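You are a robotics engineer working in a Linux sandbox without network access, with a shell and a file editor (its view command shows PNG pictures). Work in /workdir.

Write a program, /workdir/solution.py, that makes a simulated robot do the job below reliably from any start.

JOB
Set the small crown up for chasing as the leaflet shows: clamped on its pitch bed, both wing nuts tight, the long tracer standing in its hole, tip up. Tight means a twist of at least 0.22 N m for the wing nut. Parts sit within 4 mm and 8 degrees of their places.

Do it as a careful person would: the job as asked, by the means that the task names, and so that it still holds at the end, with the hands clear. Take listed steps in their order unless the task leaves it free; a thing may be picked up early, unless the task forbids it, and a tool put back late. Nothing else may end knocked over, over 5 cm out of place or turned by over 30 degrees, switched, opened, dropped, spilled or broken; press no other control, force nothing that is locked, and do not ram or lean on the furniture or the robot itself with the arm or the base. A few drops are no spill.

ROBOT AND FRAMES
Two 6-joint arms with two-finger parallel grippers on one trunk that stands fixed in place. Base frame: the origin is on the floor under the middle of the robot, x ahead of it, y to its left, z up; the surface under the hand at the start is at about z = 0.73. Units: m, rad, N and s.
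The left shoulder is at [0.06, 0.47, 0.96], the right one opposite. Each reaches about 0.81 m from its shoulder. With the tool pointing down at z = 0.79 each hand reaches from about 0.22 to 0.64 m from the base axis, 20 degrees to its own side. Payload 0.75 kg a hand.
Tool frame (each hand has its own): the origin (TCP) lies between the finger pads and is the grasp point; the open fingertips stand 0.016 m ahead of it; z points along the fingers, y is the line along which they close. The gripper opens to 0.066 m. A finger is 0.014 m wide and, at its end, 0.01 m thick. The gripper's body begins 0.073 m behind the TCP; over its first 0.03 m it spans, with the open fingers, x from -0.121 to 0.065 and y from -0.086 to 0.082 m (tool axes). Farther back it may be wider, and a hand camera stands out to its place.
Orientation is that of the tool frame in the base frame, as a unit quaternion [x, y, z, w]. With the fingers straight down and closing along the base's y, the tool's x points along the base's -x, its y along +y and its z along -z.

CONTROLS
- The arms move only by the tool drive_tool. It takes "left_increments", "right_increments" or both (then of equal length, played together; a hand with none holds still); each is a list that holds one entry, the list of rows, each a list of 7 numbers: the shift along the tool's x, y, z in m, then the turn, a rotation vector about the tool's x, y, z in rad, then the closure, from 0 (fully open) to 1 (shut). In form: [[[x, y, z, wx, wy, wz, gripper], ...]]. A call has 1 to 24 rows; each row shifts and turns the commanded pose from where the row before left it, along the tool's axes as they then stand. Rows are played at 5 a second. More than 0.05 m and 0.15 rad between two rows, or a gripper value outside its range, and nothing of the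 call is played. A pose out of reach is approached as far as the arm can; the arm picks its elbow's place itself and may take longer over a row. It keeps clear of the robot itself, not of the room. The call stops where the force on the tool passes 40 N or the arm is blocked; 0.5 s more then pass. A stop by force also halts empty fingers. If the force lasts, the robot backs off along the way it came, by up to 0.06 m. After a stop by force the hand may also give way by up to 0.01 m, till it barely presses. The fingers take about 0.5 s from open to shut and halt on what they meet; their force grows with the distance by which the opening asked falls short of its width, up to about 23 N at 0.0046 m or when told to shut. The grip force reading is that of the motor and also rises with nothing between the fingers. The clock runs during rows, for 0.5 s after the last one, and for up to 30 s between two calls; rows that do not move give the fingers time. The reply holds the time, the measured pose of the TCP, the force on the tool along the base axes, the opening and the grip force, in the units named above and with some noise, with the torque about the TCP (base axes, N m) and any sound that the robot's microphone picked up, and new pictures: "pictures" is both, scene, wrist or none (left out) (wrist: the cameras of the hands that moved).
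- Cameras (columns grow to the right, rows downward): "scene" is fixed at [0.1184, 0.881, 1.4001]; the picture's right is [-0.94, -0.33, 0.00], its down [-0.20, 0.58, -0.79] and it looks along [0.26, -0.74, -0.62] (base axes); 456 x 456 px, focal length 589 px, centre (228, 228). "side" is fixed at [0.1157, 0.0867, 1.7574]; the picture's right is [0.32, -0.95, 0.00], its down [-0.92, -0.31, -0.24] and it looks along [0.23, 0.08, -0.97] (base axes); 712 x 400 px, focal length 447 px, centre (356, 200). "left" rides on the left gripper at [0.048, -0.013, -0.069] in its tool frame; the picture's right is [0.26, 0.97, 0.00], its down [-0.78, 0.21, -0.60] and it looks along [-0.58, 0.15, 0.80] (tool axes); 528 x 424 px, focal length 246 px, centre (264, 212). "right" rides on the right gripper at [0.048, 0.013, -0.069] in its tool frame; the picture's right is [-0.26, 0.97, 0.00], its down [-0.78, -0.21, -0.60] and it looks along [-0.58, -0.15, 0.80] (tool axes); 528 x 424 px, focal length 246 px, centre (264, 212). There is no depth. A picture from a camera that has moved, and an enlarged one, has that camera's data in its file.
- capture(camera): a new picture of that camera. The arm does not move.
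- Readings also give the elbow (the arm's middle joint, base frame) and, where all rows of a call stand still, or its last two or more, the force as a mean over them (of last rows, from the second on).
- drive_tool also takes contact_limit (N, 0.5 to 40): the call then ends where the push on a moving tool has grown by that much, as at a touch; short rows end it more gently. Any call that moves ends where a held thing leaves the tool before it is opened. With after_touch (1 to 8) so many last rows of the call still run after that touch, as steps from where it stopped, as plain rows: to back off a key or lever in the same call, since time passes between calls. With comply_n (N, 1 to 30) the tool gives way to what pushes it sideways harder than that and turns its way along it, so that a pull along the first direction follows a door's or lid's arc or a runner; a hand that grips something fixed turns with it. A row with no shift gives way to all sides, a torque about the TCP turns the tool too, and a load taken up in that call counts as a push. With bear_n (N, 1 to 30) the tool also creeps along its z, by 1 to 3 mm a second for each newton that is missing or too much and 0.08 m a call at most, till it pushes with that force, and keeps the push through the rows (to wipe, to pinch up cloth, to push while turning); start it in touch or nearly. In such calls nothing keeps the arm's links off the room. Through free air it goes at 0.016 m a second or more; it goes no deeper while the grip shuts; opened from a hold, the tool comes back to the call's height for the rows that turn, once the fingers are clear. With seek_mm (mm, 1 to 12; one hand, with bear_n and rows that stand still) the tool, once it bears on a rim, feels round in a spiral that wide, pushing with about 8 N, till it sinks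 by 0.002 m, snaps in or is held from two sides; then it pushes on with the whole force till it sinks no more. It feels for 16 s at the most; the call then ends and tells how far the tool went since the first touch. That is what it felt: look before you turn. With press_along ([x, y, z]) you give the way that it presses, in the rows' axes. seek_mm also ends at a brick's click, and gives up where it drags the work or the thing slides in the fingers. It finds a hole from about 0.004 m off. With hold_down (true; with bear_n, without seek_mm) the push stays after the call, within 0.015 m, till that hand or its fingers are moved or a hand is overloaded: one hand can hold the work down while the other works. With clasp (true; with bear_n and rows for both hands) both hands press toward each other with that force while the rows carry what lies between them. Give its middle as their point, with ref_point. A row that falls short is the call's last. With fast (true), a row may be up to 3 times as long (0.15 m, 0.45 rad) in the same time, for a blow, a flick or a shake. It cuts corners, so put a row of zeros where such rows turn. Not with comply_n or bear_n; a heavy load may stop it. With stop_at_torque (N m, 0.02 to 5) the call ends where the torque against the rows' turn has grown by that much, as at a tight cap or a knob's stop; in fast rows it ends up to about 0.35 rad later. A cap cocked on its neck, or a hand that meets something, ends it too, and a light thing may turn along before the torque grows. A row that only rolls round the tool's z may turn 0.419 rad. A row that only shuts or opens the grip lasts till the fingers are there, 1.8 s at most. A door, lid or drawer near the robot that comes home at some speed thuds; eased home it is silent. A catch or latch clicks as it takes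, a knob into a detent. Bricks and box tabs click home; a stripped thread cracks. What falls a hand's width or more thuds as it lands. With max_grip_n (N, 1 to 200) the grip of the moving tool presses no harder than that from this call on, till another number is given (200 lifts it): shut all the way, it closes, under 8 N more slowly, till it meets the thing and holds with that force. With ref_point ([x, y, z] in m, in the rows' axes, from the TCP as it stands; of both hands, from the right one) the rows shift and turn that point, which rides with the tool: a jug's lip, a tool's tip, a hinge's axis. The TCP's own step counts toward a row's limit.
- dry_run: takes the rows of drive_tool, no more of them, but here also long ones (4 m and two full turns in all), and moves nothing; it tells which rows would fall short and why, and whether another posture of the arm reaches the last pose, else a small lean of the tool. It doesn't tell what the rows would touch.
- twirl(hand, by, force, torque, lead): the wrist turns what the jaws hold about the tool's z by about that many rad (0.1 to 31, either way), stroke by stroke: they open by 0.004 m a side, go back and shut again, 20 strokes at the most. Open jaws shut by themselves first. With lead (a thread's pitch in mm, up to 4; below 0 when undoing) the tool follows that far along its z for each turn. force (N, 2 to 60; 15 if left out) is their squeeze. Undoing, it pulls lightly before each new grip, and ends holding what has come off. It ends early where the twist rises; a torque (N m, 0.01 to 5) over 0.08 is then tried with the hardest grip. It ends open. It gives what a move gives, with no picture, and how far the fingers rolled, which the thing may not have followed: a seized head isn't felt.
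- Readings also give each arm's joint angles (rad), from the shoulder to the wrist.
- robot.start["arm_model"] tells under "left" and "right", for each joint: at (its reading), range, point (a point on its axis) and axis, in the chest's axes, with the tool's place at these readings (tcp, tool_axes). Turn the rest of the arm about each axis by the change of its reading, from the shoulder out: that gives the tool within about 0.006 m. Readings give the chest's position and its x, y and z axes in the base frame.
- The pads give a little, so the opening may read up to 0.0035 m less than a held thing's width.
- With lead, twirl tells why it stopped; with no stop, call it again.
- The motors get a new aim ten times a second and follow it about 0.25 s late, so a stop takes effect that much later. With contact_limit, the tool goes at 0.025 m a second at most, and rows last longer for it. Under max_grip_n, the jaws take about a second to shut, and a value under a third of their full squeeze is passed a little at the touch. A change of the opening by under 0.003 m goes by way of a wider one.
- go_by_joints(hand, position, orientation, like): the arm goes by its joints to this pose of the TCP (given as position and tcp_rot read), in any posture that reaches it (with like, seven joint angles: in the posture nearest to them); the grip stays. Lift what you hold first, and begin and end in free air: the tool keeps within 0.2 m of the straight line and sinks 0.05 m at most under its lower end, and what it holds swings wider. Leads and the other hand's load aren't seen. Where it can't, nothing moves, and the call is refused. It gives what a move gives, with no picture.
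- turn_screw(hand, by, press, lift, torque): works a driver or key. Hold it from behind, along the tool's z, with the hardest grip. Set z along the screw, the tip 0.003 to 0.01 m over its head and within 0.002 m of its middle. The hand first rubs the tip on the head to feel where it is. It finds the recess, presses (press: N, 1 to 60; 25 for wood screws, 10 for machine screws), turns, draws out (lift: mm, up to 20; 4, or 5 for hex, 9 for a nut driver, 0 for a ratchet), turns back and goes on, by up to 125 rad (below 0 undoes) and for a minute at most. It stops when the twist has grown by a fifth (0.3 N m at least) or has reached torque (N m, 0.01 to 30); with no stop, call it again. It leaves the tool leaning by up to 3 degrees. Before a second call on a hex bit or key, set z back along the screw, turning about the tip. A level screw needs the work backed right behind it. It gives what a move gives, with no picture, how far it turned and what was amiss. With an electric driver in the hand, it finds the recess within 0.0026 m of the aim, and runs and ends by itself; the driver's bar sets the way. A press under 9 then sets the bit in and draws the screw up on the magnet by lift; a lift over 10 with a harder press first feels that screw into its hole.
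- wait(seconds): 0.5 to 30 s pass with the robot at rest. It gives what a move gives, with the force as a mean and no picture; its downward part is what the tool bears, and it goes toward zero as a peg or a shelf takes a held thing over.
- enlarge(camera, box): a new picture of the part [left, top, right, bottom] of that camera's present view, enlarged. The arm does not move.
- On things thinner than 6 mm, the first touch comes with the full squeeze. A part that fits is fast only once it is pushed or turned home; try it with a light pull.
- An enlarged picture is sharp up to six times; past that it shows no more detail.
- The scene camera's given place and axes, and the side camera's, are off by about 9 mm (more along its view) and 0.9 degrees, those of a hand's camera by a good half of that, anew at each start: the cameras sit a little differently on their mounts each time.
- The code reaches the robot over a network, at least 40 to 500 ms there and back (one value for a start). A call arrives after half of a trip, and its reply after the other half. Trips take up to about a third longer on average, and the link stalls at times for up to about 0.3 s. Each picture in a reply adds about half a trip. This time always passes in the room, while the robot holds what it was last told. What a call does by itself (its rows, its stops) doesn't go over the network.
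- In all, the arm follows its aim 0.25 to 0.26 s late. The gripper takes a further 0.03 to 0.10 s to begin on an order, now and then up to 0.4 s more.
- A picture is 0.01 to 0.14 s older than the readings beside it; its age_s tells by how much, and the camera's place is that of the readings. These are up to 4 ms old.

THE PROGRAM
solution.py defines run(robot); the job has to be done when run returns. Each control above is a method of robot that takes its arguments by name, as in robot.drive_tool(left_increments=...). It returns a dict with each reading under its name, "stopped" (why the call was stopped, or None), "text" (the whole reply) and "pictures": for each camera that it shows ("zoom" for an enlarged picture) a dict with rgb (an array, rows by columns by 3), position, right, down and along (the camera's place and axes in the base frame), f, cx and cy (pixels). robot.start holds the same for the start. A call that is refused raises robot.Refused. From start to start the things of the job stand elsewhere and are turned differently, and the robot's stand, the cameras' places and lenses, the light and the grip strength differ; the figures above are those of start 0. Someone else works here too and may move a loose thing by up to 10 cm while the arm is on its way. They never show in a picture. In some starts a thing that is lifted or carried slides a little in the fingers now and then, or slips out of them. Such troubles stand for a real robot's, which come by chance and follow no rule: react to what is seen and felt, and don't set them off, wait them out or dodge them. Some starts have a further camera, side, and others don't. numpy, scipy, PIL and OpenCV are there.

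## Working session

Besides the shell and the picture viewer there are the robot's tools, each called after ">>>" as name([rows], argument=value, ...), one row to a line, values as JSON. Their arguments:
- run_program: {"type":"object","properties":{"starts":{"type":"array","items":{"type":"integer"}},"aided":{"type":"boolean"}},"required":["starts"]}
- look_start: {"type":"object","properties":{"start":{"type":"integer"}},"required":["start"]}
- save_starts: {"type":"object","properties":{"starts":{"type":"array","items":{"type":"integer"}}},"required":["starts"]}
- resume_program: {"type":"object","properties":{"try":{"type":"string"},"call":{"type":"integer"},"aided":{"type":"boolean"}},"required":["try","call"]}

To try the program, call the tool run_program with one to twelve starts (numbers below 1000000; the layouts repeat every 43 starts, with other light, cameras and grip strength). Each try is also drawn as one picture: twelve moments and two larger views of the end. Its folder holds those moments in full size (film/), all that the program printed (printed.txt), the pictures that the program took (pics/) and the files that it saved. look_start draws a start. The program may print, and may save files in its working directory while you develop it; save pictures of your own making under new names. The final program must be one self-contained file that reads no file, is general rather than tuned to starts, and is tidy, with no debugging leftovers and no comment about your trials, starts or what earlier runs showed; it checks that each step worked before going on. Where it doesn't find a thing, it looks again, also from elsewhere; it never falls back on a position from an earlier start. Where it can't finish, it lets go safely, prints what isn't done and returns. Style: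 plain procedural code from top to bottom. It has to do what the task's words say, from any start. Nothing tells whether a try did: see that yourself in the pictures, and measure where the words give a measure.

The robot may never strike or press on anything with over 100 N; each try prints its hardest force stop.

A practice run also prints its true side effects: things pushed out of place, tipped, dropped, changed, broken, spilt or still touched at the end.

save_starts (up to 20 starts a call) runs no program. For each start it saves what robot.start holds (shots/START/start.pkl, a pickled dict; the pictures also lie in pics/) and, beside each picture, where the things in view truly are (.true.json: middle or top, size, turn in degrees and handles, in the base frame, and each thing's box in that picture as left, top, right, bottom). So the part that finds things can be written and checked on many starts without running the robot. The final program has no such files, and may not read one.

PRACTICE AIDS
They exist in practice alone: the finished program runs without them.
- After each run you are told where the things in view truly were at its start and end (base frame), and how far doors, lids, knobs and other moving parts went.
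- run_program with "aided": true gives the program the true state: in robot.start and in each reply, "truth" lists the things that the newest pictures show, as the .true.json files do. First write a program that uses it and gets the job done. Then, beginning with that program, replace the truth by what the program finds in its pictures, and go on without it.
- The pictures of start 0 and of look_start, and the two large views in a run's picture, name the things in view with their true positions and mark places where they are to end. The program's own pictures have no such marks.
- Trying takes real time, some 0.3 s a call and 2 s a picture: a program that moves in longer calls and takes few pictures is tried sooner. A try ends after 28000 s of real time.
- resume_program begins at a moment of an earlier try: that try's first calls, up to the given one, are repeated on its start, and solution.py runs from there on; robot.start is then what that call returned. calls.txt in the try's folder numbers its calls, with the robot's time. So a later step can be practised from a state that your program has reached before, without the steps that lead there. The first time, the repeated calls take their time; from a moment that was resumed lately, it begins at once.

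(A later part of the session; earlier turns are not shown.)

```bash
cd /workdir && cat vw.py | head -40; ls runs/042_start80 runs/042_start80/film | head -40; for s in 47 61 11 102; do echo == $s; grep -E "plan|FAIL|LOST|SEAT|TIGHTEN|wiggle|BACK|clamp" runs/042_start$s/dev.txt | cut -c1-170; done
```

```text
"""vw.py run n [n ...]: the views taken at these calls, with the fit drawn (plain view before a zoom too)"""
from dev import *
L,V=load(sys.argv[1]); ims=[];lab=[]
for n in map(int,sys.argv[2:]):
    k=max(i for i,v in enumerate(V) if v['n']<=n); v=V[k]
    for u in ([V[k-1]] if v['f']>300 else [])+[v]:
        w=revive(u); f=v.get('fit')
        w['rgb']=255*(np.clip(w['rgb'],0,255)/255)**.7
        ims.append(cv2.resize(overlay(w,[(KINDS[f[0]]['shape'],f[1])] if f and f[1] is not None else []),(528,424))); lab.append('%d %s'%(u['n'],v.get('tags','')))
mont(ims,4 if len(ims)>6 else 3 if len(ims)!=4 else 2,'pics/m.png',.75 if len(ims)>6 else 1,labels=lab)
runs/042_start80:
calls.txt
ck_bar.pkl
ck_bed.pkl
ck_crown.pkl
ck_ready.pkl
dev.txt
film
film.png
log.pkl
pics
printed.txt
solution.py

runs/042_start80/film:
00_0s.png
01_32s.png
02_57s.png
03_85s.png
04_111s.png
05_144s.png
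06_171s.png
07_217s.png
08_278s.png
09_354s.png
10_446s.png
11_543s.png
== 47
#68 plan bed ('left', 'g25 w55 l10>10', '[ 0.  24.5 23.7] [0. 0. 0.]', True, 3.9) 1.3s
#100 SEAT bed left t 192.8
#100 plan crown ('left', 'g6 w57 l10>10', '[ 0.  19.8 70.2] [-90.  90.   0.]', True, 3.9) 0.3s
#133 SEAT crown left t 232.1
#133 plan bar ('right', 'g16 w24 l3>0', '[-30.  -70.   34.6] [  0.   0. 180.]', False, 6.6) 2.7s
#163 plan bar ('left', 'g17 w24 l10>10', '[  0.  46. 103.] [  0.   0. 180.]', True, 3.2) 0.0s
#200 SEAT bar left t 315.2
#200 plan other nut ('right', 'g6 w40 l20>20', '[ 68.   46.  122.5] [  0.   0. -30.]', True, 4.2) 0.0s
#222  check_clamp False [([0.367, 0.002, 0.807], -90.0)]
#244 SEAT other nut right t 359.7
#423 TIGHTEN other nut True t 608.4
#423 plan nut ('right', 'g8 w40 l10>10', '[-68.   46.  122.5] [0. 0. 0.]', True, 3.4) 0.1s
#427  confirm nut FAIL s0.01 moved [ 1.2 -8.4 -0.2] [0.  0.1 1.1] T[  64 -328   11] y67.0 t0
#427  TAKE FAILED nut 0.0562
#430 plan nut ('right', 'g35 w17 l10>10', '[-68.   46.  122.5] [   0.    0. -165.]', True, 4.7) 0.4s
#466 SEAT nut right t 658.3
#622 TIGHTEN nut True t 884.3
#638 TIGHTEN other nut True t 903.3
#638 plan tracer ('right', 'g22 w9 l0>0', '[-30.  -85.   36.5] [30. 90.  0.]', False, 10.7) 3.9s
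#673 plan tracer ('right', 'g42 w9 l50>40', '[  0.  -85.   58.3] [0. 0. 0.]', True, 7.1) 3.1s
#838  check_clamp False [([0.367, 0.002, 0.807], -90.0)]
#838  put_down BACK
#855 plan tracer ('right', 'g40 w9 l44>45', '[  0.  -85.   58.3] [0. 0. 0.]', True, 7.4) 1.7s
#933    wiggle sank 6.2 [0.1, -0.9, 2.0]
#943   held FAIL s0.33 moved [0. 0. 0.] [0. 0. 0.] gap 0.0092 at [  0.3 -84.8  59.6] [ 0.  -0.2  0.1] T[-0.7 -0.8  1.8] y-89.0 t1
#947 SEAT tracer right t 1216.5
== 61
#69 plan bed ('left', 'g10 w55 l1>0', '[ 60. 210.   0.] [  0.   0. -30.]', False, 11.3) 9.0s
#98 plan bed ('left', 'g21 w55 l50>50', '[ 0.  24.5 23.7] [0. 0. 0.]', True, 8.3) 3.1s
#116  check_clamp False [([0.417, -0.048, 0.807], -90.0)]
#134 SEAT bed left t 300.9
#134 plan crown ('left', 'g11 w57 l9>10', '[ 0.  19.8 70.2] [-90.  90.   0.]', True, 4.1) 0.2s
#171 SEAT crown left t 354.4
#171 plan bar ('right', 'g29 w24 l10>10', '[  0.  46. 103.] [0. 0. 0.]', True, 5.9) 0.1s
#186  TRAVEL FAILED right [  0.   45.7 163.4] [   0.8    9.8 -179.5] [ 0.99  0.88  0.69 -0.18  1.47 -2.12] 
#186   LOST bar [  96. -124.   15.]
#189  check_clamp False [([0.417, -0.048, 0.807], -90.0)]
#194 plan bar ('right', 'g16 w24 l16>0', '[  0.  46. 103.] [  0.   0. 180.]', True, 3.4) 0.0s
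#238 SEAT bar right t 456.0
#238 plan other nut ('right', 'g14 w40 l20>20', '[ 68.   46.  122.5] [  0.   0. 165.]', True, 4.0) 0.0s
#273 SEAT other nut right t 505.3
#458 TIGHTEN other nut True t 833.4
#458 plan nut ('right', 'g224 w40R l4>5', '[-120.  -210.     9.2] [99.  0.  0.]', False, 14.2) 9.2s
#487 plan nut ('right', 'g217 w40R l35>44', '[ -90.  -270.     3.2] [  20.    0. -150.]', False, 9.0) 9.2s
#577 plan nut ('right', 'g10 w40 l0>0', '[-68.   46.  122.5] [0. 0. 0.]', True, 3.0) 0.0s
#610 SEAT nut right t 1172.7
#762 TIGHTEN nut True t 1447.2
#807 TIGHTEN other nut True t 1512.4
#807 plan tracer ('right', 'g22 w9 l1>0', '[-30.  -85.   36.5] [30. 90.  0.]', False, 10.4) 1.4s
#842 plan tracer ('right', 'g43 w9 l50>40', '[  0.  -85.   58.3] [0. 0. 0.]', True, 7.0) 1.4s
#873    wiggle sank 7.8 [-0.7, -0.6, 1.1]
#886 SEAT tracer right t 1629.6
#886  TRAVEL FAILED right [ -88.4 -379.4  309.7] [ 2.4 -3.8  2.1] [ 0.15 -0.35  1.95  0.    1.45  0.15] no route
== 11
#67 plan bed ('left', 'g25 w55 l9>10', '[ 0.  24.5 23.7] [0. 0. 0.]', True, 3.6) 0.1s
#101 SEAT bed left t 242.2
#101 plan crown ('left', 'g6 w57 l10>10', '[ 0.  19.8 70.2] [-90.  90.   0.]', True, 3.9) 0.3s
#135 SEAT crown left t 297.6
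#135 plan bar ('right', 'g5 w24 l1>0', '[-30.  -70.   34.6] [0. 0. 0.]', False, 6.2) 2.8s
#165 plan bar ('left', 'g5 w24 l0>0', '[  0.  46. 103.] [0. 0. 0.]', True, 3.0) 0.0s
#178   LOST bar [-31. -68.  15.]
#178  TAKE FAILED bar 0.0001
#183 plan bar ('left', 'g16 w24 l1>0', '[  0.  46. 103.] [0. 0. 0.]', True, 3.1) 0.0s
#224 SEAT bar left t 450.9
#224 plan nut ('right', 'g11 w40 l0>0', '[-120.  -90.    0.] [ 0.  0. 90.]', False, 6.2) 5.5s
#258 plan nut ('left', 'g13 w40 l10>10', '[ 68.   46.  122.5] [0. 0. 0.]', True, 3.2) 0.0s
#296 SEAT nut left t 566.5
#457 TIGHTEN nut True t 865.5
#457 plan other nut ('right', 'g7 w40 l20>20', '[-68.   46.  122.5] [  0.   0. -15.]', True, 4.6) 0.0s
#495 SEAT other nut right t 920.2
#750 TIGHTEN other nut True t 1375.2
#769 TIGHTEN nut True t 1411.1
#769 plan tracer ('right', 'g22 w9 l0>0', '[  0.  -85.   36.5] [-180.   90.    0.]', False, 10.4) 2.8s
#800 plan tracer ('left', 'g45 w9 l55>35', '[  0.  -85.   58.3] [0. 0. 0.]', True, 7.0) 2.4s
#835    wiggle sank 9.6 [-1.1, 3.0, 0.7]
#845 SEAT tracer left t 1536.6
== 102
#61 plan bed ('left', 'g25 w55 l10>10', '[ 0.  24.5 23.7] [0. 0. 0.]', True, 3.6) 0.4s
#92 SEAT bed left t 191.6
#92 plan crown ('left', 'g6 w57 l10>10', '[ 0.  19.8 70.2] [-90.  90.   0.]', True, 3.9) 0.5s
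#126 SEAT crown left t 236.2
#126 plan bar ('right', 'g4 w24 l11>10', '[-30.  -85.   34.6] [0. 0. 0.]', False, 6.6) 1.7s
#157 plan bar ('left', 'g5 w24 l0>0', '[  0.  46. 103.] [0. 0. 0.]', True, 3.0) 0.0s
#198 SEAT bar left t 331.8
#198 plan other nut ('right', 'g10 w40 l0>0', '[-120. -150.    0.] [0. 0. 0.]', False, 6.2) 4.0s
#232 plan other nut ('left', 'g13 w40 l10>10', '[ 68.   46.  122.5] [ 0.  0. 15.]', True, 3.2) 0.1s
#236  confirm other nut FAIL s0.01 moved [-6.4 -0.9 -0. ] [-0.1 -0.3  1.4] T[ -64 -211   11] y-162.0 t0
#236  TAKE FAILED other nut 0.057
#240 plan other nut ('right', 'g32 w17 l0>0', '[-120. -150.    0.] [0. 0. 0.]', False, 6.8) 5.6s
#271 plan other nut ('left', 'g13 w40 l10>10', '[ 68.   46.  122.5] [ 0.  0. 15.]', True, 3.2) 0.1s
#301    wiggle sank 0.3 [3.3, -0.2, 10.4]
#308 SEAT other nut left t 490.1
#469 TIGHTEN other nut True t 750.0
#469 plan nut ('right', 'g11 w40 l0>0', '[-120. -120.    0.] [ 0.  0. 90.]', False, 6.2) 3.5s
#502 plan nut ('left', 'g10 w40 l0>0', '[-68.   46.  122.5] [0. 0. 0.]', True, 3.0) 0.0s
#516   LOST nut [-122. -117.   15.]
#516  TAKE FAILED nut 0.0
#521 plan nut ('left', 'g11 w40 l0>0', '[-68.   46.  122.5] [0. 0. 0.]', True, 3.0) 0.0s
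#560 SEAT nut left t 883.3
#741 TIGHTEN nut True t 1166.9
#755 TIGHTEN other nut True t 1188.5
#755 plan tracer ('right', 'g18 w9 l11>10', '[-120.  -210.     4.9] [90. 90.  0.]', False, 10.5) 1.7s
#783 plan tracer ('right', 'g43 w9 l50>40', '[  0.  -85.   58.3] [0. 0. 0.]', True, 7.0) 2.0s
#823 SEAT tracer right t 1282.4
```

```bash
cd /workdir && sed -n '/#673 plan/,$p' runs/042_start47/dev.txt | cut -c1-200; echo; sed -n '/#458 plan/,/#610/p' runs/042_start61/dev.txt | cut -c1-200; echo; sed -n '/#762 TIGHTEN/,/#807/p' runs/042_start61/dev.txt | cut -c1-200; tail -5 runs/042_start61/dev.txt; echo; sed -n '/#495 SEAT/,/#750/p' runs/042_start11/dev.txt | cut -c1-170; python3 vw.py 042_start80 52 163 166 222
```

```text
#673 plan tracer ('right', 'g42 w9 l50>40', '[  0.  -85.   58.3] [0. 0. 0.]', True, 7.1) 3.1s
#676  confirm tracer True s0.75 moved [-1.   2.3 -0.3] [-0.2 -0.9  0.6] T[ 0.2  0.2 -0.8] y-119.0 t90
#685   lower 8 [-0.4 -0.3  0.8] [0.1 0.1 0.2] F [-0.9, -1.9, 3.5]
#689   held True s0.78 moved [-0.8  0.1 -1.4] [-0.6 -0.1 -0.4] gap 0.0088 at [-30.3 -84.5  79.2] [31.4 88.8  2.2] T[ 1.8 -0.6 -0.8] y-119.0 t90
#691   sight right True [-0.5 -0.2 -0.1 -0.5  0.5  0.7]
#692   held True s0.72 moved [ 0.2 -0.1 -1.7] [1.1 0.6 1.3] gap 0.0088 at [ -3.2 -84.5 103.7] [ 0.2  0.9 -1.8] T[-1.2 -0.5  2.9] y-91.0 t1
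#707   lower 14 [0.3 0.1 3.4] [-0.2 -0.2 -0. ] F [-2.3, -2.2, 5.6]
#709   held True s0.38 moved [3.6 0.7 2.4] [  2.  -32.8  -0.8] gap 0.0088 at [ -1.  -84.2  56.6] [ -1.7 -33.   -0. ] T[-2.1  0.8 -1.3] y-89.0 t0
#712   sight right True [-0.1 -0.1 -0.1 -0.1 -0.1  0.2]
#713   held True s0.43 moved [-2.8 -0.3 -1.8] [-2.4 32.1 -1. ] gap 0.0088 at [  1.2 -87.2 104.5] [ 2.1 32.2  2.7] T[ 0.3 -0.2  1.7] y-89.0 t34
#715   sight right True [-0.1  0.  -0.  -0.   0.  -0.1]
#716   held True s0.68 moved [-0.2 -0.2 -1. ] [ 0.9 -0.2  1.3] gap 0.0088 at [ -1.1 -83.4 103.4] [ 0.2  0.1 -1.4] T[-2.1 -0.4  2.6] y-91.0 t2
#732   lower 15 [0.2 0.7 3.7] [ 0.1 -0.2  0.1] F [-2.6, -0.5, 6.3]
#734   held True s0.45 moved [-2.2 -0.1  1.9] [  0.2 -35.5  -0.1] gap 0.0088 at [  3.  -84.5  60.9] [  0.6 -35.7  -0.2] T[ 0.9 -0.5  3.1] y-89.0 t1
#737   sight right True [-0.1  0.  -0.  -0.2 -0.1  0.1]
#738   held True s0.43 moved [ 4.2  0.6 -0.4] [-0.  33.2 -1.6] gap 0.0088 at [ -3.  -86.9 102.6] [-0.3 32.8  1.5] T[-1.8  0.1  1.8] y-90.0 t37
#740   sight right True [-0.1  0.  -0.  -0.  -0.  -0.1]
#741   held True s0.71 moved [-0.8 -0.5 -2.1] [0.5 0.8 1.3] gap 0.0088 at [ -0.7 -83.2 105.9] [ 0.4  0.8 -1.3] T[-2.7  0.8  2.1] y-91.0 t4
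#757   lower 15 [-1.   1.   3.6] [ 0.2 -0.5  0.3] F [-4.8, -2.6, 8.7]
#759   held True s0.37 moved [0.4 1.  4.4] [  1.1 -35.9   0.2] gap 0.0088 at [  2.2 -83.1  57.2] [  0.2 -36.4  -0.9] T[-0.9  1.  -0.6] y-89.0 t3
#762   sight right True [-0.1 -0.  -0.  -0.2 -0.1  0.1]
#763   held True s0.43 moved [-0.3 -0.7 -2.4] [-1.6 37.2 -1.5] gap 0.0088 at [ -0.  -87.3 105.2] [ 1.5 36.7  3. ] T[-0.9  0.7  1.3] y-89.0 t39
#765   sight right True [-0.  -0.  -0.  -0.   0.  -0.1]
#766   held True s0.71 moved [-0.5 -0.1 -1.3] [0.7 0.3 1.3] gap 0.0088 at [ -0.2 -84.3 104.6] [ 0.6  0.4 -1.7] T[-2.2 -0.3  2.8] y-91.0 t3
#783   lower 16 [1.6 0.9 3.2] [ 0.1 -0.7 -0.1] F [-0.5, -2.2, 8.0]
#785   held True s0.44 moved [ 6.5 -0.   3.2] [  1.3 -20.5  -0.8] gap 0.0088 at [ -3.1 -84.2  53.9] [ -1.1 -21.3  -0.2] T[-5.2 -0.2 -3.9] y-90.0 t2
#788   sight right True [-0.  -0.  -0.  -0.1  0.   0.1]
#789   held True s0.72 moved [-3.8  0.6 -2.2] [-1.1 15.9 -0.8] gap 0.0088 at [  2.4 -85.6 106.4] [ 0.8 15.9  1.7] T[-3.6  0.4  0.6] y-90.0 t22
#791   sight right True [-0.   0.  -0.   0.  -0.  -0.1]
#792   held True s0.71 moved [-1.7 -0.2 -1.4] [0.2 2.2 1.1] gap 0.0088 at [  0.8 -84.  104.9] [ 0.3  2.4 -0.9] T[-3.2  1.   2.1] y-91.0 t7
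#808   lower 15 [0.7 0.3 2.9] [-0.1 -0.6  0.1] F [-2.6, -1.6, 8.0]
#810   held True s0.49 moved [-3.  -0.4  1.7] [ -0.2 -33.9  -0. ] gap 0.0088 at [  3.6 -83.8  60.7] [  0.4 -34.5  -0.3] T[0.5 0.2 1.9] y-89.0 t4
#813   sight right True [-0.1 -0.  -0.  -0.1 -0.1  0. ]
#814   held True s0.44 moved [2.7 0.2 0. ] [-0.2 35.6 -1.1] gap 0.0088 at [ -1.2 -87.3 102.4] [ 0.2 35.5  1.2] T[-1.  -0.3  1.5] y-90.0 t38
#816   sight right True [-0.  -0.  -0.  -0.   0.  -0.1]
#817   held True s0.70 moved [-0.6 -0.2 -1.3] [0.6 0.5 1.3] gap 0.0088 at [ -1.1 -84.  104.3] [ 0.5  0.5 -1.6] T[-2.1 -0.   2.5] y-91.0 t3
#833   lower 15 [0.3 1.6 3.4] [ 0.1 -0.4  0.6] F [-3.0, -1.8, 6.4]
#835   held True s0.47 moved [-2.3  0.1  3.4] [  0.2 -37.1   0.1] gap 0.0088 at [  3.8 -84.5  59.6] [  0.7 -37.5  -0.2] T[1.7 0.5 1.7] y-89.0 t2
#838  check_clamp False [([0.367, 0.002, 0.807], -90.0)]
#838  put_down BACK
#841   held True s0.44 moved [ 1.4 -0.2 -2.6] [-1.2 37.9 -2.2] gap 0.0088 at [-16.4 -84.3 108.5] [170.7  53.1 141.5] T[ 1.7 -1.3 -1.6] y-120.0 t128
#853   lower 11 [-0.2  0.4  2.4] [-0.   0.1 -0.1] F [-3.9, -3.3, 5.8]
#855 plan tracer ('right', 'g40 w9 l44>45', '[  0.  -85.   58.3] [0. 0. 0.]', True, 7.4) 1.7s
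#858  confirm tracer True s0.78 moved [-2.2  1.6  0.1] [-0.  -0.4 -0.3] T[-0.1 -0.3 -0.7] y-120.0 t90
#867   lower 8 [-0.1 -0.7 -0.8] [-0.1 -0.2 -0.1] F [1.3, 0.4, 2.0]
#871   held True s0.83 moved [-0.7 -0.2 -0.4] [-0.5  0.1 -0.4] gap 0.0091 at [-33.9 -83.2  77.1] [43.3 88.4 13.6] T[ 0.3 -1.3 -0.9] y-120.0 t90
#873   sight right True [-0.1 -0.  -0.  -0.   0.  -0.1]
#874   held True s0.68 moved [-0.1  0.2 -1.7] [1.  1.3 1. ] gap 0.0091 at [ -2.9 -87.9 101.4] [-0.1  1.8 -1.9] T[-0.9  0.1  2.6] y-92.0 t2
#889   lower 14 [-0.1  0.1  3.3] [-0.5 -0.5  0.3] F [-0.3, -3.0, 4.5]
#891   held True s0.36 moved [-5.4 -0.2 -3. ] [-0.7  6.6  1. ] gap 0.0091 at [  0.9 -84.6  66.7] [0.6 6.1 0.1] T[-0.  -0.6  8.9] y-89.0 t1
#894   sight right True [-0.  -0.  -0.  -0.   0.  -0.1]
#895   held True s0.69 moved [ 4.8 -0.2  4.3] [ 0.3 -4.  -0.4] gap 0.0091 at [  1.  -84.4  97.2] [-0.2 -3.8  0.1] T[-0.  -0.4  2.4] y-89.0 t6
#897   sight right True [-0.  -0.  -0.  -0.1  0.1 -0.1]
#898   held True s0.66 moved [ 0.3  0.2 -0.3] [ 0.1 -1.3 -0.2] gap 0.0091 at [ -2.  -86.1 100.6] [-0.3 -1.4  0.1] T[-1.  -0.1  1.8] y-89.0 t3
#915   lower 16 [0.1 0.9 2.6] [-0.1  0.3 -0.5] F [-5.3, -7.9, 6.0]
#917   held True s0.34 moved [ 0.6 -1.  -0.1] [  1.6 -32.8  -1.1] gap 0.0092 at [ -0.1 -85.   59.5] [ -1.7 -32.5  -0. ] T[-1.2 -1.   1.7] y-90.0 t1
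#920   sight right True [-0.  -0.  -0.  -0.  -0.1  0. ]
#921   held True s0.43 moved [-0.1  1.   0.9] [-2.3 33.9  0.1] gap 0.0092 at [ -1.8 -85.4 101.7] [ 1.9 34.2  2. ] T[ 0.3 -0.4  0.8] y-89.0 t32
#923   sight right True [-0.  -0.  -0.   0.1  0.  -0.1]
#924   held True s0.70 moved [-0.1 -0.1 -0.7] [ 1.1 -1.2  0.6] gap 0.0092 at [ -1.  -83.9 103.9] [ 0.  -0.8 -1.1] T[-1.  -0.9  1.1] y-90.0 t2
#933    wiggle sank 6.2 [0.1, -0.9, 2.0]
#941   lower 16 [-0.8  0.3  2.3] [ 0.  -0.2  0.1] F [-4.9, -4.8, 7.5]
#943   held FAIL s0.33 moved [0. 0. 0.] [0. 0. 0.] gap 0.0092 at [  0.3 -84.8  59.6] [ 0.  -0.2  0.1] T[-0.7 -0.8  1.8] y-89.0 t1
#947  confirm tracer True s0.69 moved [ 0.8  0.  -0.7] [0.1 0.4 0.1] T[-0.2 -1.  -0.2] y-90.0 t0
#947 SEAT tracer right t 1216.5
CK tracer call 947
RESULT OK calls 948 t 1222.2

#458 plan nut ('right', 'g224 w40R l4>5', '[-120.  -210.     9.2] [99.  0.  0.]', False, 14.2) 9.2s
#462  confirm nut True s0.66 moved [-0.3 -0.5  2.1] [-1.8  0.1  0.9] T[ 0.2 -0.5  0.9] y-3.0 t98
#470   lower 7 [-0.5 -0.4 -0.2] [ 0.1 -0.1 -0.2] F [-3.5, -2.5, 3.3]
#472   rough gap 0.0392 T[-0.3 -0.6  1.4] y-4.0 t98
#472  put_down 
#473   rough gap 0.0392 T[-0.4  0.2  0.8] y0.0 t98
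#482   lower 8 [ 0.6 -0.8  0.5] [ 0.1 -0.6  0.1] F [0.3, -0.8, 10.8]
#487  study nut s0.65 [-119.6 -209.9   11.5] [99.4 -0.  -1. ] T[-0.8 -0.7  1.7] y0.0 t98
#487 plan nut ('right', 'g217 w40R l35>44', '[ -90.  -270.     3.2] [  20.    0. -150.]', False, 9.0) 9.2s
#490  confirm nut True s0.60 moved [ 0.4 -0.5 -1.7] [-1.1  0.   1. ] T[-0.2 -1.2  0.3] y0.0 t98
#498   lower 7 [-1.7 -0.5  0.2] [-0.2  0.1  0.6] F [-4.3, -1.0, 2.6]
#500   rough gap 0.0389 T[-1.1 -0.7 -0.3] y-8.0 t100
#500  put_down 
#502   rough gap 0.0389 T[1.5 0.2 0.2] y-158.0 t23
#514   lower 11 [0.8 0.7 1.1] [ 1.2  0.4 -0.3] F [-2.6, 0.4, 6.1]
#518  study nut s0.00 NONE [-112. -145.   11.] T[ -92 -272   11] y-158.0 t0
#520  study nut s0.00 NONE [-103.  -28.   11.] T[ -92 -272   11] y-158.0 t0
#522  study nut s0.00 NONE [-10.  -4.  11.] T[ -92 -272   11] y-158.0 t0
#534  study nut s0.00 NONE [ 200. -184.   11.] T[ -92 -272   11] y-158.0 t0
#536  study nut s0.00 NONE [ 110. -160.   11.] T[ -92 -272   11] y-158.0 t0
#538  study nut s0.00 NONE [  62. -271.   11.] T[ -92 -272   11] y-158.0 t0
#541  study nut s0.06 NONE [  68. -190.   11.] T[ -92 -272   11] y-158.0 t0
#543  study nut s0.00 NONE [131. -79.  11.] T[ -92 -272   11] y-158.0 t0
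#545  study nut s0.00 NONE [227. -91.  11.] T[ -92 -272   11] y-158.0 t0
#548  study nut s0.00 NONE [158.  95.  11.] T[ -92 -272   11] y-158.0 t0
#550  study nut s0.00 NONE [119. 188.  11.] T[ -92 -272   11] y-158.0 t0
#552  study nut s0.00 NONE [170.  77.  11.] T[ -92 -272   11] y-158.0 t0
#567  study nut s0.04 NONE [209. -43.  11.] T[ -92 -272   11] y-158.0 t0
#569  study nut s0.00 NONE [116. -40.  11.] T[ -92 -272   11] y-158.0 t0
#571  study nut s0.00 NONE [  89. -148.   11.] T[ -92 -272   11] y-158.0 t0
#573  study nut s0.00 NONE [ -55. -352.   11.] T[ -92 -272   11] y-158.0 t0
#577  study nut s0.74 [ -91.6 -271.5   -1. ] [  -0.3   -0.  -158.1] T[ 0.5  0.4 -1. ] y-158.0 t0
#577 plan nut ('right', 'g10 w40 l0>0', '[-68.   46.  122.5] [0. 0. 0.]', True, 3.0) 0.0s
#580  confirm nut True s0.68 moved [ 0.1 -0.8  1. ] [-0.7 -0.3  0. ] T[ 0.6 -0.3 -0.1] y-158.0 t0
#588   lower 7 [ 0.4  1.8 -0.1] [ 0.4 -0.3  0.3] F [0.6, 0.4, 2.5]
#592   held True s0.75 moved [ 0.  -0.  -0.4] [-0.5 -0.3  0.3] gap 0.0396 at [ -92.8 -273.9   43.3] [   0.9    0.2 -158.1] T[0.1 0.2 0.3] y-158.0 t0
#594   sight right True [-0.1 -0.1 -0.   0.1 -0.2  0.1]
#595   held True s0.70 moved [-0.2 -0.2  0.1] [ 0.  -0.4 -0.1] gap 0.0396 at [-71.1  44.8 165.4] [-0.1 -0.1 -0.2] T[ 0.9 -0.2  0.4] y0.0 t1
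#604   lower 8 [ 0.9 -0.2  2.4] [-0.3 -0.3  0. ] F [-3.6, -4.9, 4.4]
#606   held True s0.67 moved [-0.5  0.   0.8] [ 0.1 -1.   0.4] gap 0.0396 at [-67.1  46.2 123.1] [ 0.8 -0.4 -0.3] T[0.8 0.1 1. ] y0.0 t0
#610  confirm nut True s0.65 moved [0.1 0.2 0.2] [ 0.5 -0.1 -0.1] T[0.1 0.1 0.6] y0.0 t0

#762 TIGHTEN nut True t 1447.2
CK tight_nut call 762
#765     see True s0.74 [ 68.   46.2 114.5] [ -0.2   0.  139.5] T[ 0.   0.  -0.6] y-41.0 t0
  [774 drive_tool] STOP stopped in row 8 (right hand): the torque grew by the amount asked; the commanded pose is now the measured one
  [784 drive_tool] STOP stopped in row 2 (right hand): the held thing left the tool; the commanded pose is now the measured one
#787    stroke 4 [ 0.3  0.8 -1.9] tips [162 120 121 156] tw -0.05 see True s0.76 [ 67.2  44.2 114.3] [ -1.1   0.  136.1] T[ 1.   2.  -0.8] y-44.0 t0
  [802 drive_tool] STOP stopped in row 8 (right hand): the torque grew by the amount asked; the commanded pose is now the measured one
#807    stroke 10 [-1.5 -2.  -1. ] tips [152 125 126 127 160] tw 0.59 see True s0.47 [ 67.3  44.1 114.2] [ 0.2 -0.8 29.8] T[ 1.   2.  -0.8] y-45.0 t0
#886  confirm tracer True s0.66 moved [-0.9 -0.8  1.4] [ 0.1 -0.   0.8] T[0.1 0.2 1.9] y-89.0 t0
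#886 SEAT tracer right t 1629.6
CK tracer call 886
#886  TRAVEL FAILED right [ -88.4 -379.4  309.7] [ 2.4 -3.8  2.1] [ 0.15 -0.35  1.95  0.    1.45  0.15] no route
RESULT OK calls 886 t 1629.6

#495 SEAT other nut right t 920.2
CK other_nut call 495
#498     see True s0.79 [-67.7  46.  122.5] [  0.1  -0.1 -14.8] T[ 0.  -0.   0.5] y165.0 t0
#511    stroke 4 [ 0.1 -0.2  0.2] tips [176 130 134 158] tw 0.06 see True s0.76 [-67.4  46.2 122.2] [ -0.2   0.5 115.4] T[ 0.  -0.   0.1] y-64.0 t0
#522    stroke 3 [-0.3 -0.4 -1.2] tips [160 124 130 152] tw 0.13 see True s0.73 [-67.3  45.9 121.4] [ -0.2   0.3 113.6] T[ 0.  -0.   0.3] y114.0 t0
#534    stroke 4 [ 0.2 -0.2  0.5] tips [152 130 131 156] tw 0.11 see True s0.75 [-67.4  45.8 120.6] [ -0.3  -0.1 112.6] T[ 0.  -0.   0.5] y-67.0 t0
#546    stroke 4 [-0.1 -0.3 -0.2] tips [156 127 130 151] tw 0.07 see True s0.70 [-67.5  46.1 120. ] [ -0.3   0.3 114.8] T[ 0.  -0.  -0.1] y115.0 t0
#557    stroke 3 [ 0.1 -2.  -1.1] tips [153 125 130 154] tw 0.02 see True s0.74 [-67.4  46.1 119.4] [ -0.3   0.  113.7] T[ 0.  -0.   0.4] y-66.0 t0
#569    stroke 4 [-0.1 -0.4 -0.9] tips [154 123 128 152] tw 0.12 see True s0.76 [-67.1  46.  118.8] [ -0.4   0.3 114.3] T[ 0.  -0.  -0.3] y115.0 t0
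#582    stroke 5 [ 0.5 -0.7 -1.5] tips [152 127 129 153] tw 0.09 see True s0.73 [-67.3  46.4 118.6] [ -0.3   0.1 115.4] T[ 0.  -0.   0.5] y-65.0 t0
#593    stroke 3 [-0.1  0.8  0.6] tips [155 122 129 154] tw 0.02 see True s0.75 [-67.5  45.9 117.4] [ -0.4   0.2 116.4] T[ 0.  -0.   0.4] y116.0 t0
#606    stroke 5 [-0.5 -0.9 -2.8] tips [150 121 126 150] tw 0.07 see True s0.73 [-67.6  46.2 116.9] [ -0.5   0.1 110. ] T[ 0.  -0.  -0.2] y-70.0 t0
#618    stroke 4 [-0.5 -0.8 -1. ] tips [151 124 129 157] tw -0.02 see True s0.72 [-67.5  46.  116.4] [ -0.4  -0.1 116. ] T[ 0.  -0.   0.3] y116.0 t0
#630    stroke 4 [-1.5  0.8 -2.9] tips [152 121 121 148] tw 0.05 see True s0.75 [-67.4  45.9 115.6] [ -0.4  -0.2 111.1] T[ 0.  -0.   0.5] y-69.0 t0
  [640 drive_tool] STOP stopped in row 16 (right hand): the torque grew by the amount asked; the commanded pose is now the measured one
#643    stroke 4 [-0.1  0.  -0.2] tips [149 124 128 152] tw -0.02 see True s0.75 [-67.3  46.  114.7] [ -0.2   0.4 122.9] T[ 0.  -0.  -0.4] y123.0 t0
#664    stroke 12 [-0.4 -0.9  0.4] tips [154 137 143 190] tw 0.02 see True s0.77 [-67.6  46.  114.3] [ -0.1   0.3 122.8] T[ 0.  -0.  -0.7] y123.0 t0
  [675 drive_tool] STOP stopped in row 9 (right hand): the torque grew by the amount asked; the commanded pose is now the measured one
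#716    stroke 6 [ 0.7  1.4 -0.7] tips [186 131 131 159] tw -0.05 see True s0.67 [-67.1  46.3 114.4] [ -0.1   0.  117.5] T[ 0.  -0.  -0.6] y118.0 t0
  [728 drive_tool] STOP stopped in row 9 (right hand): the torque grew by the amount asked; the commanded pose is now the measured one
  [731 drive_tool] STOP stopped in row 2 (right hand): the held thing left the tool; the commanded pose is now the measured one
#735    stroke 7 [-0.  -0.6  0.7] tips [157 129 131 130 156] tw 0.15 see True s0.75 [-68.3  46.4 114.2] [ -0.6   0.1 106.1] T[ 0.  -0.  -0.8] y106.0 t0
  [745 drive_tool] STOP stopped in row 9 (right hand): the torque grew by the amount asked; the commanded pose is now the measured one
  [747 drive_tool] STOP stopped in row 1 (right hand): the held thing left the tool; the commanded pose is now the measured one
#750    stroke 5 [ 0.2  0.2 -1.1] tips [153 125 127 127 159] tw 0.55 see True s0.74 [-68.4  45.9 113.8] [ -0.6   0.  103.7] T[ 0.  -0.  -1.3] y104.0 t0
```

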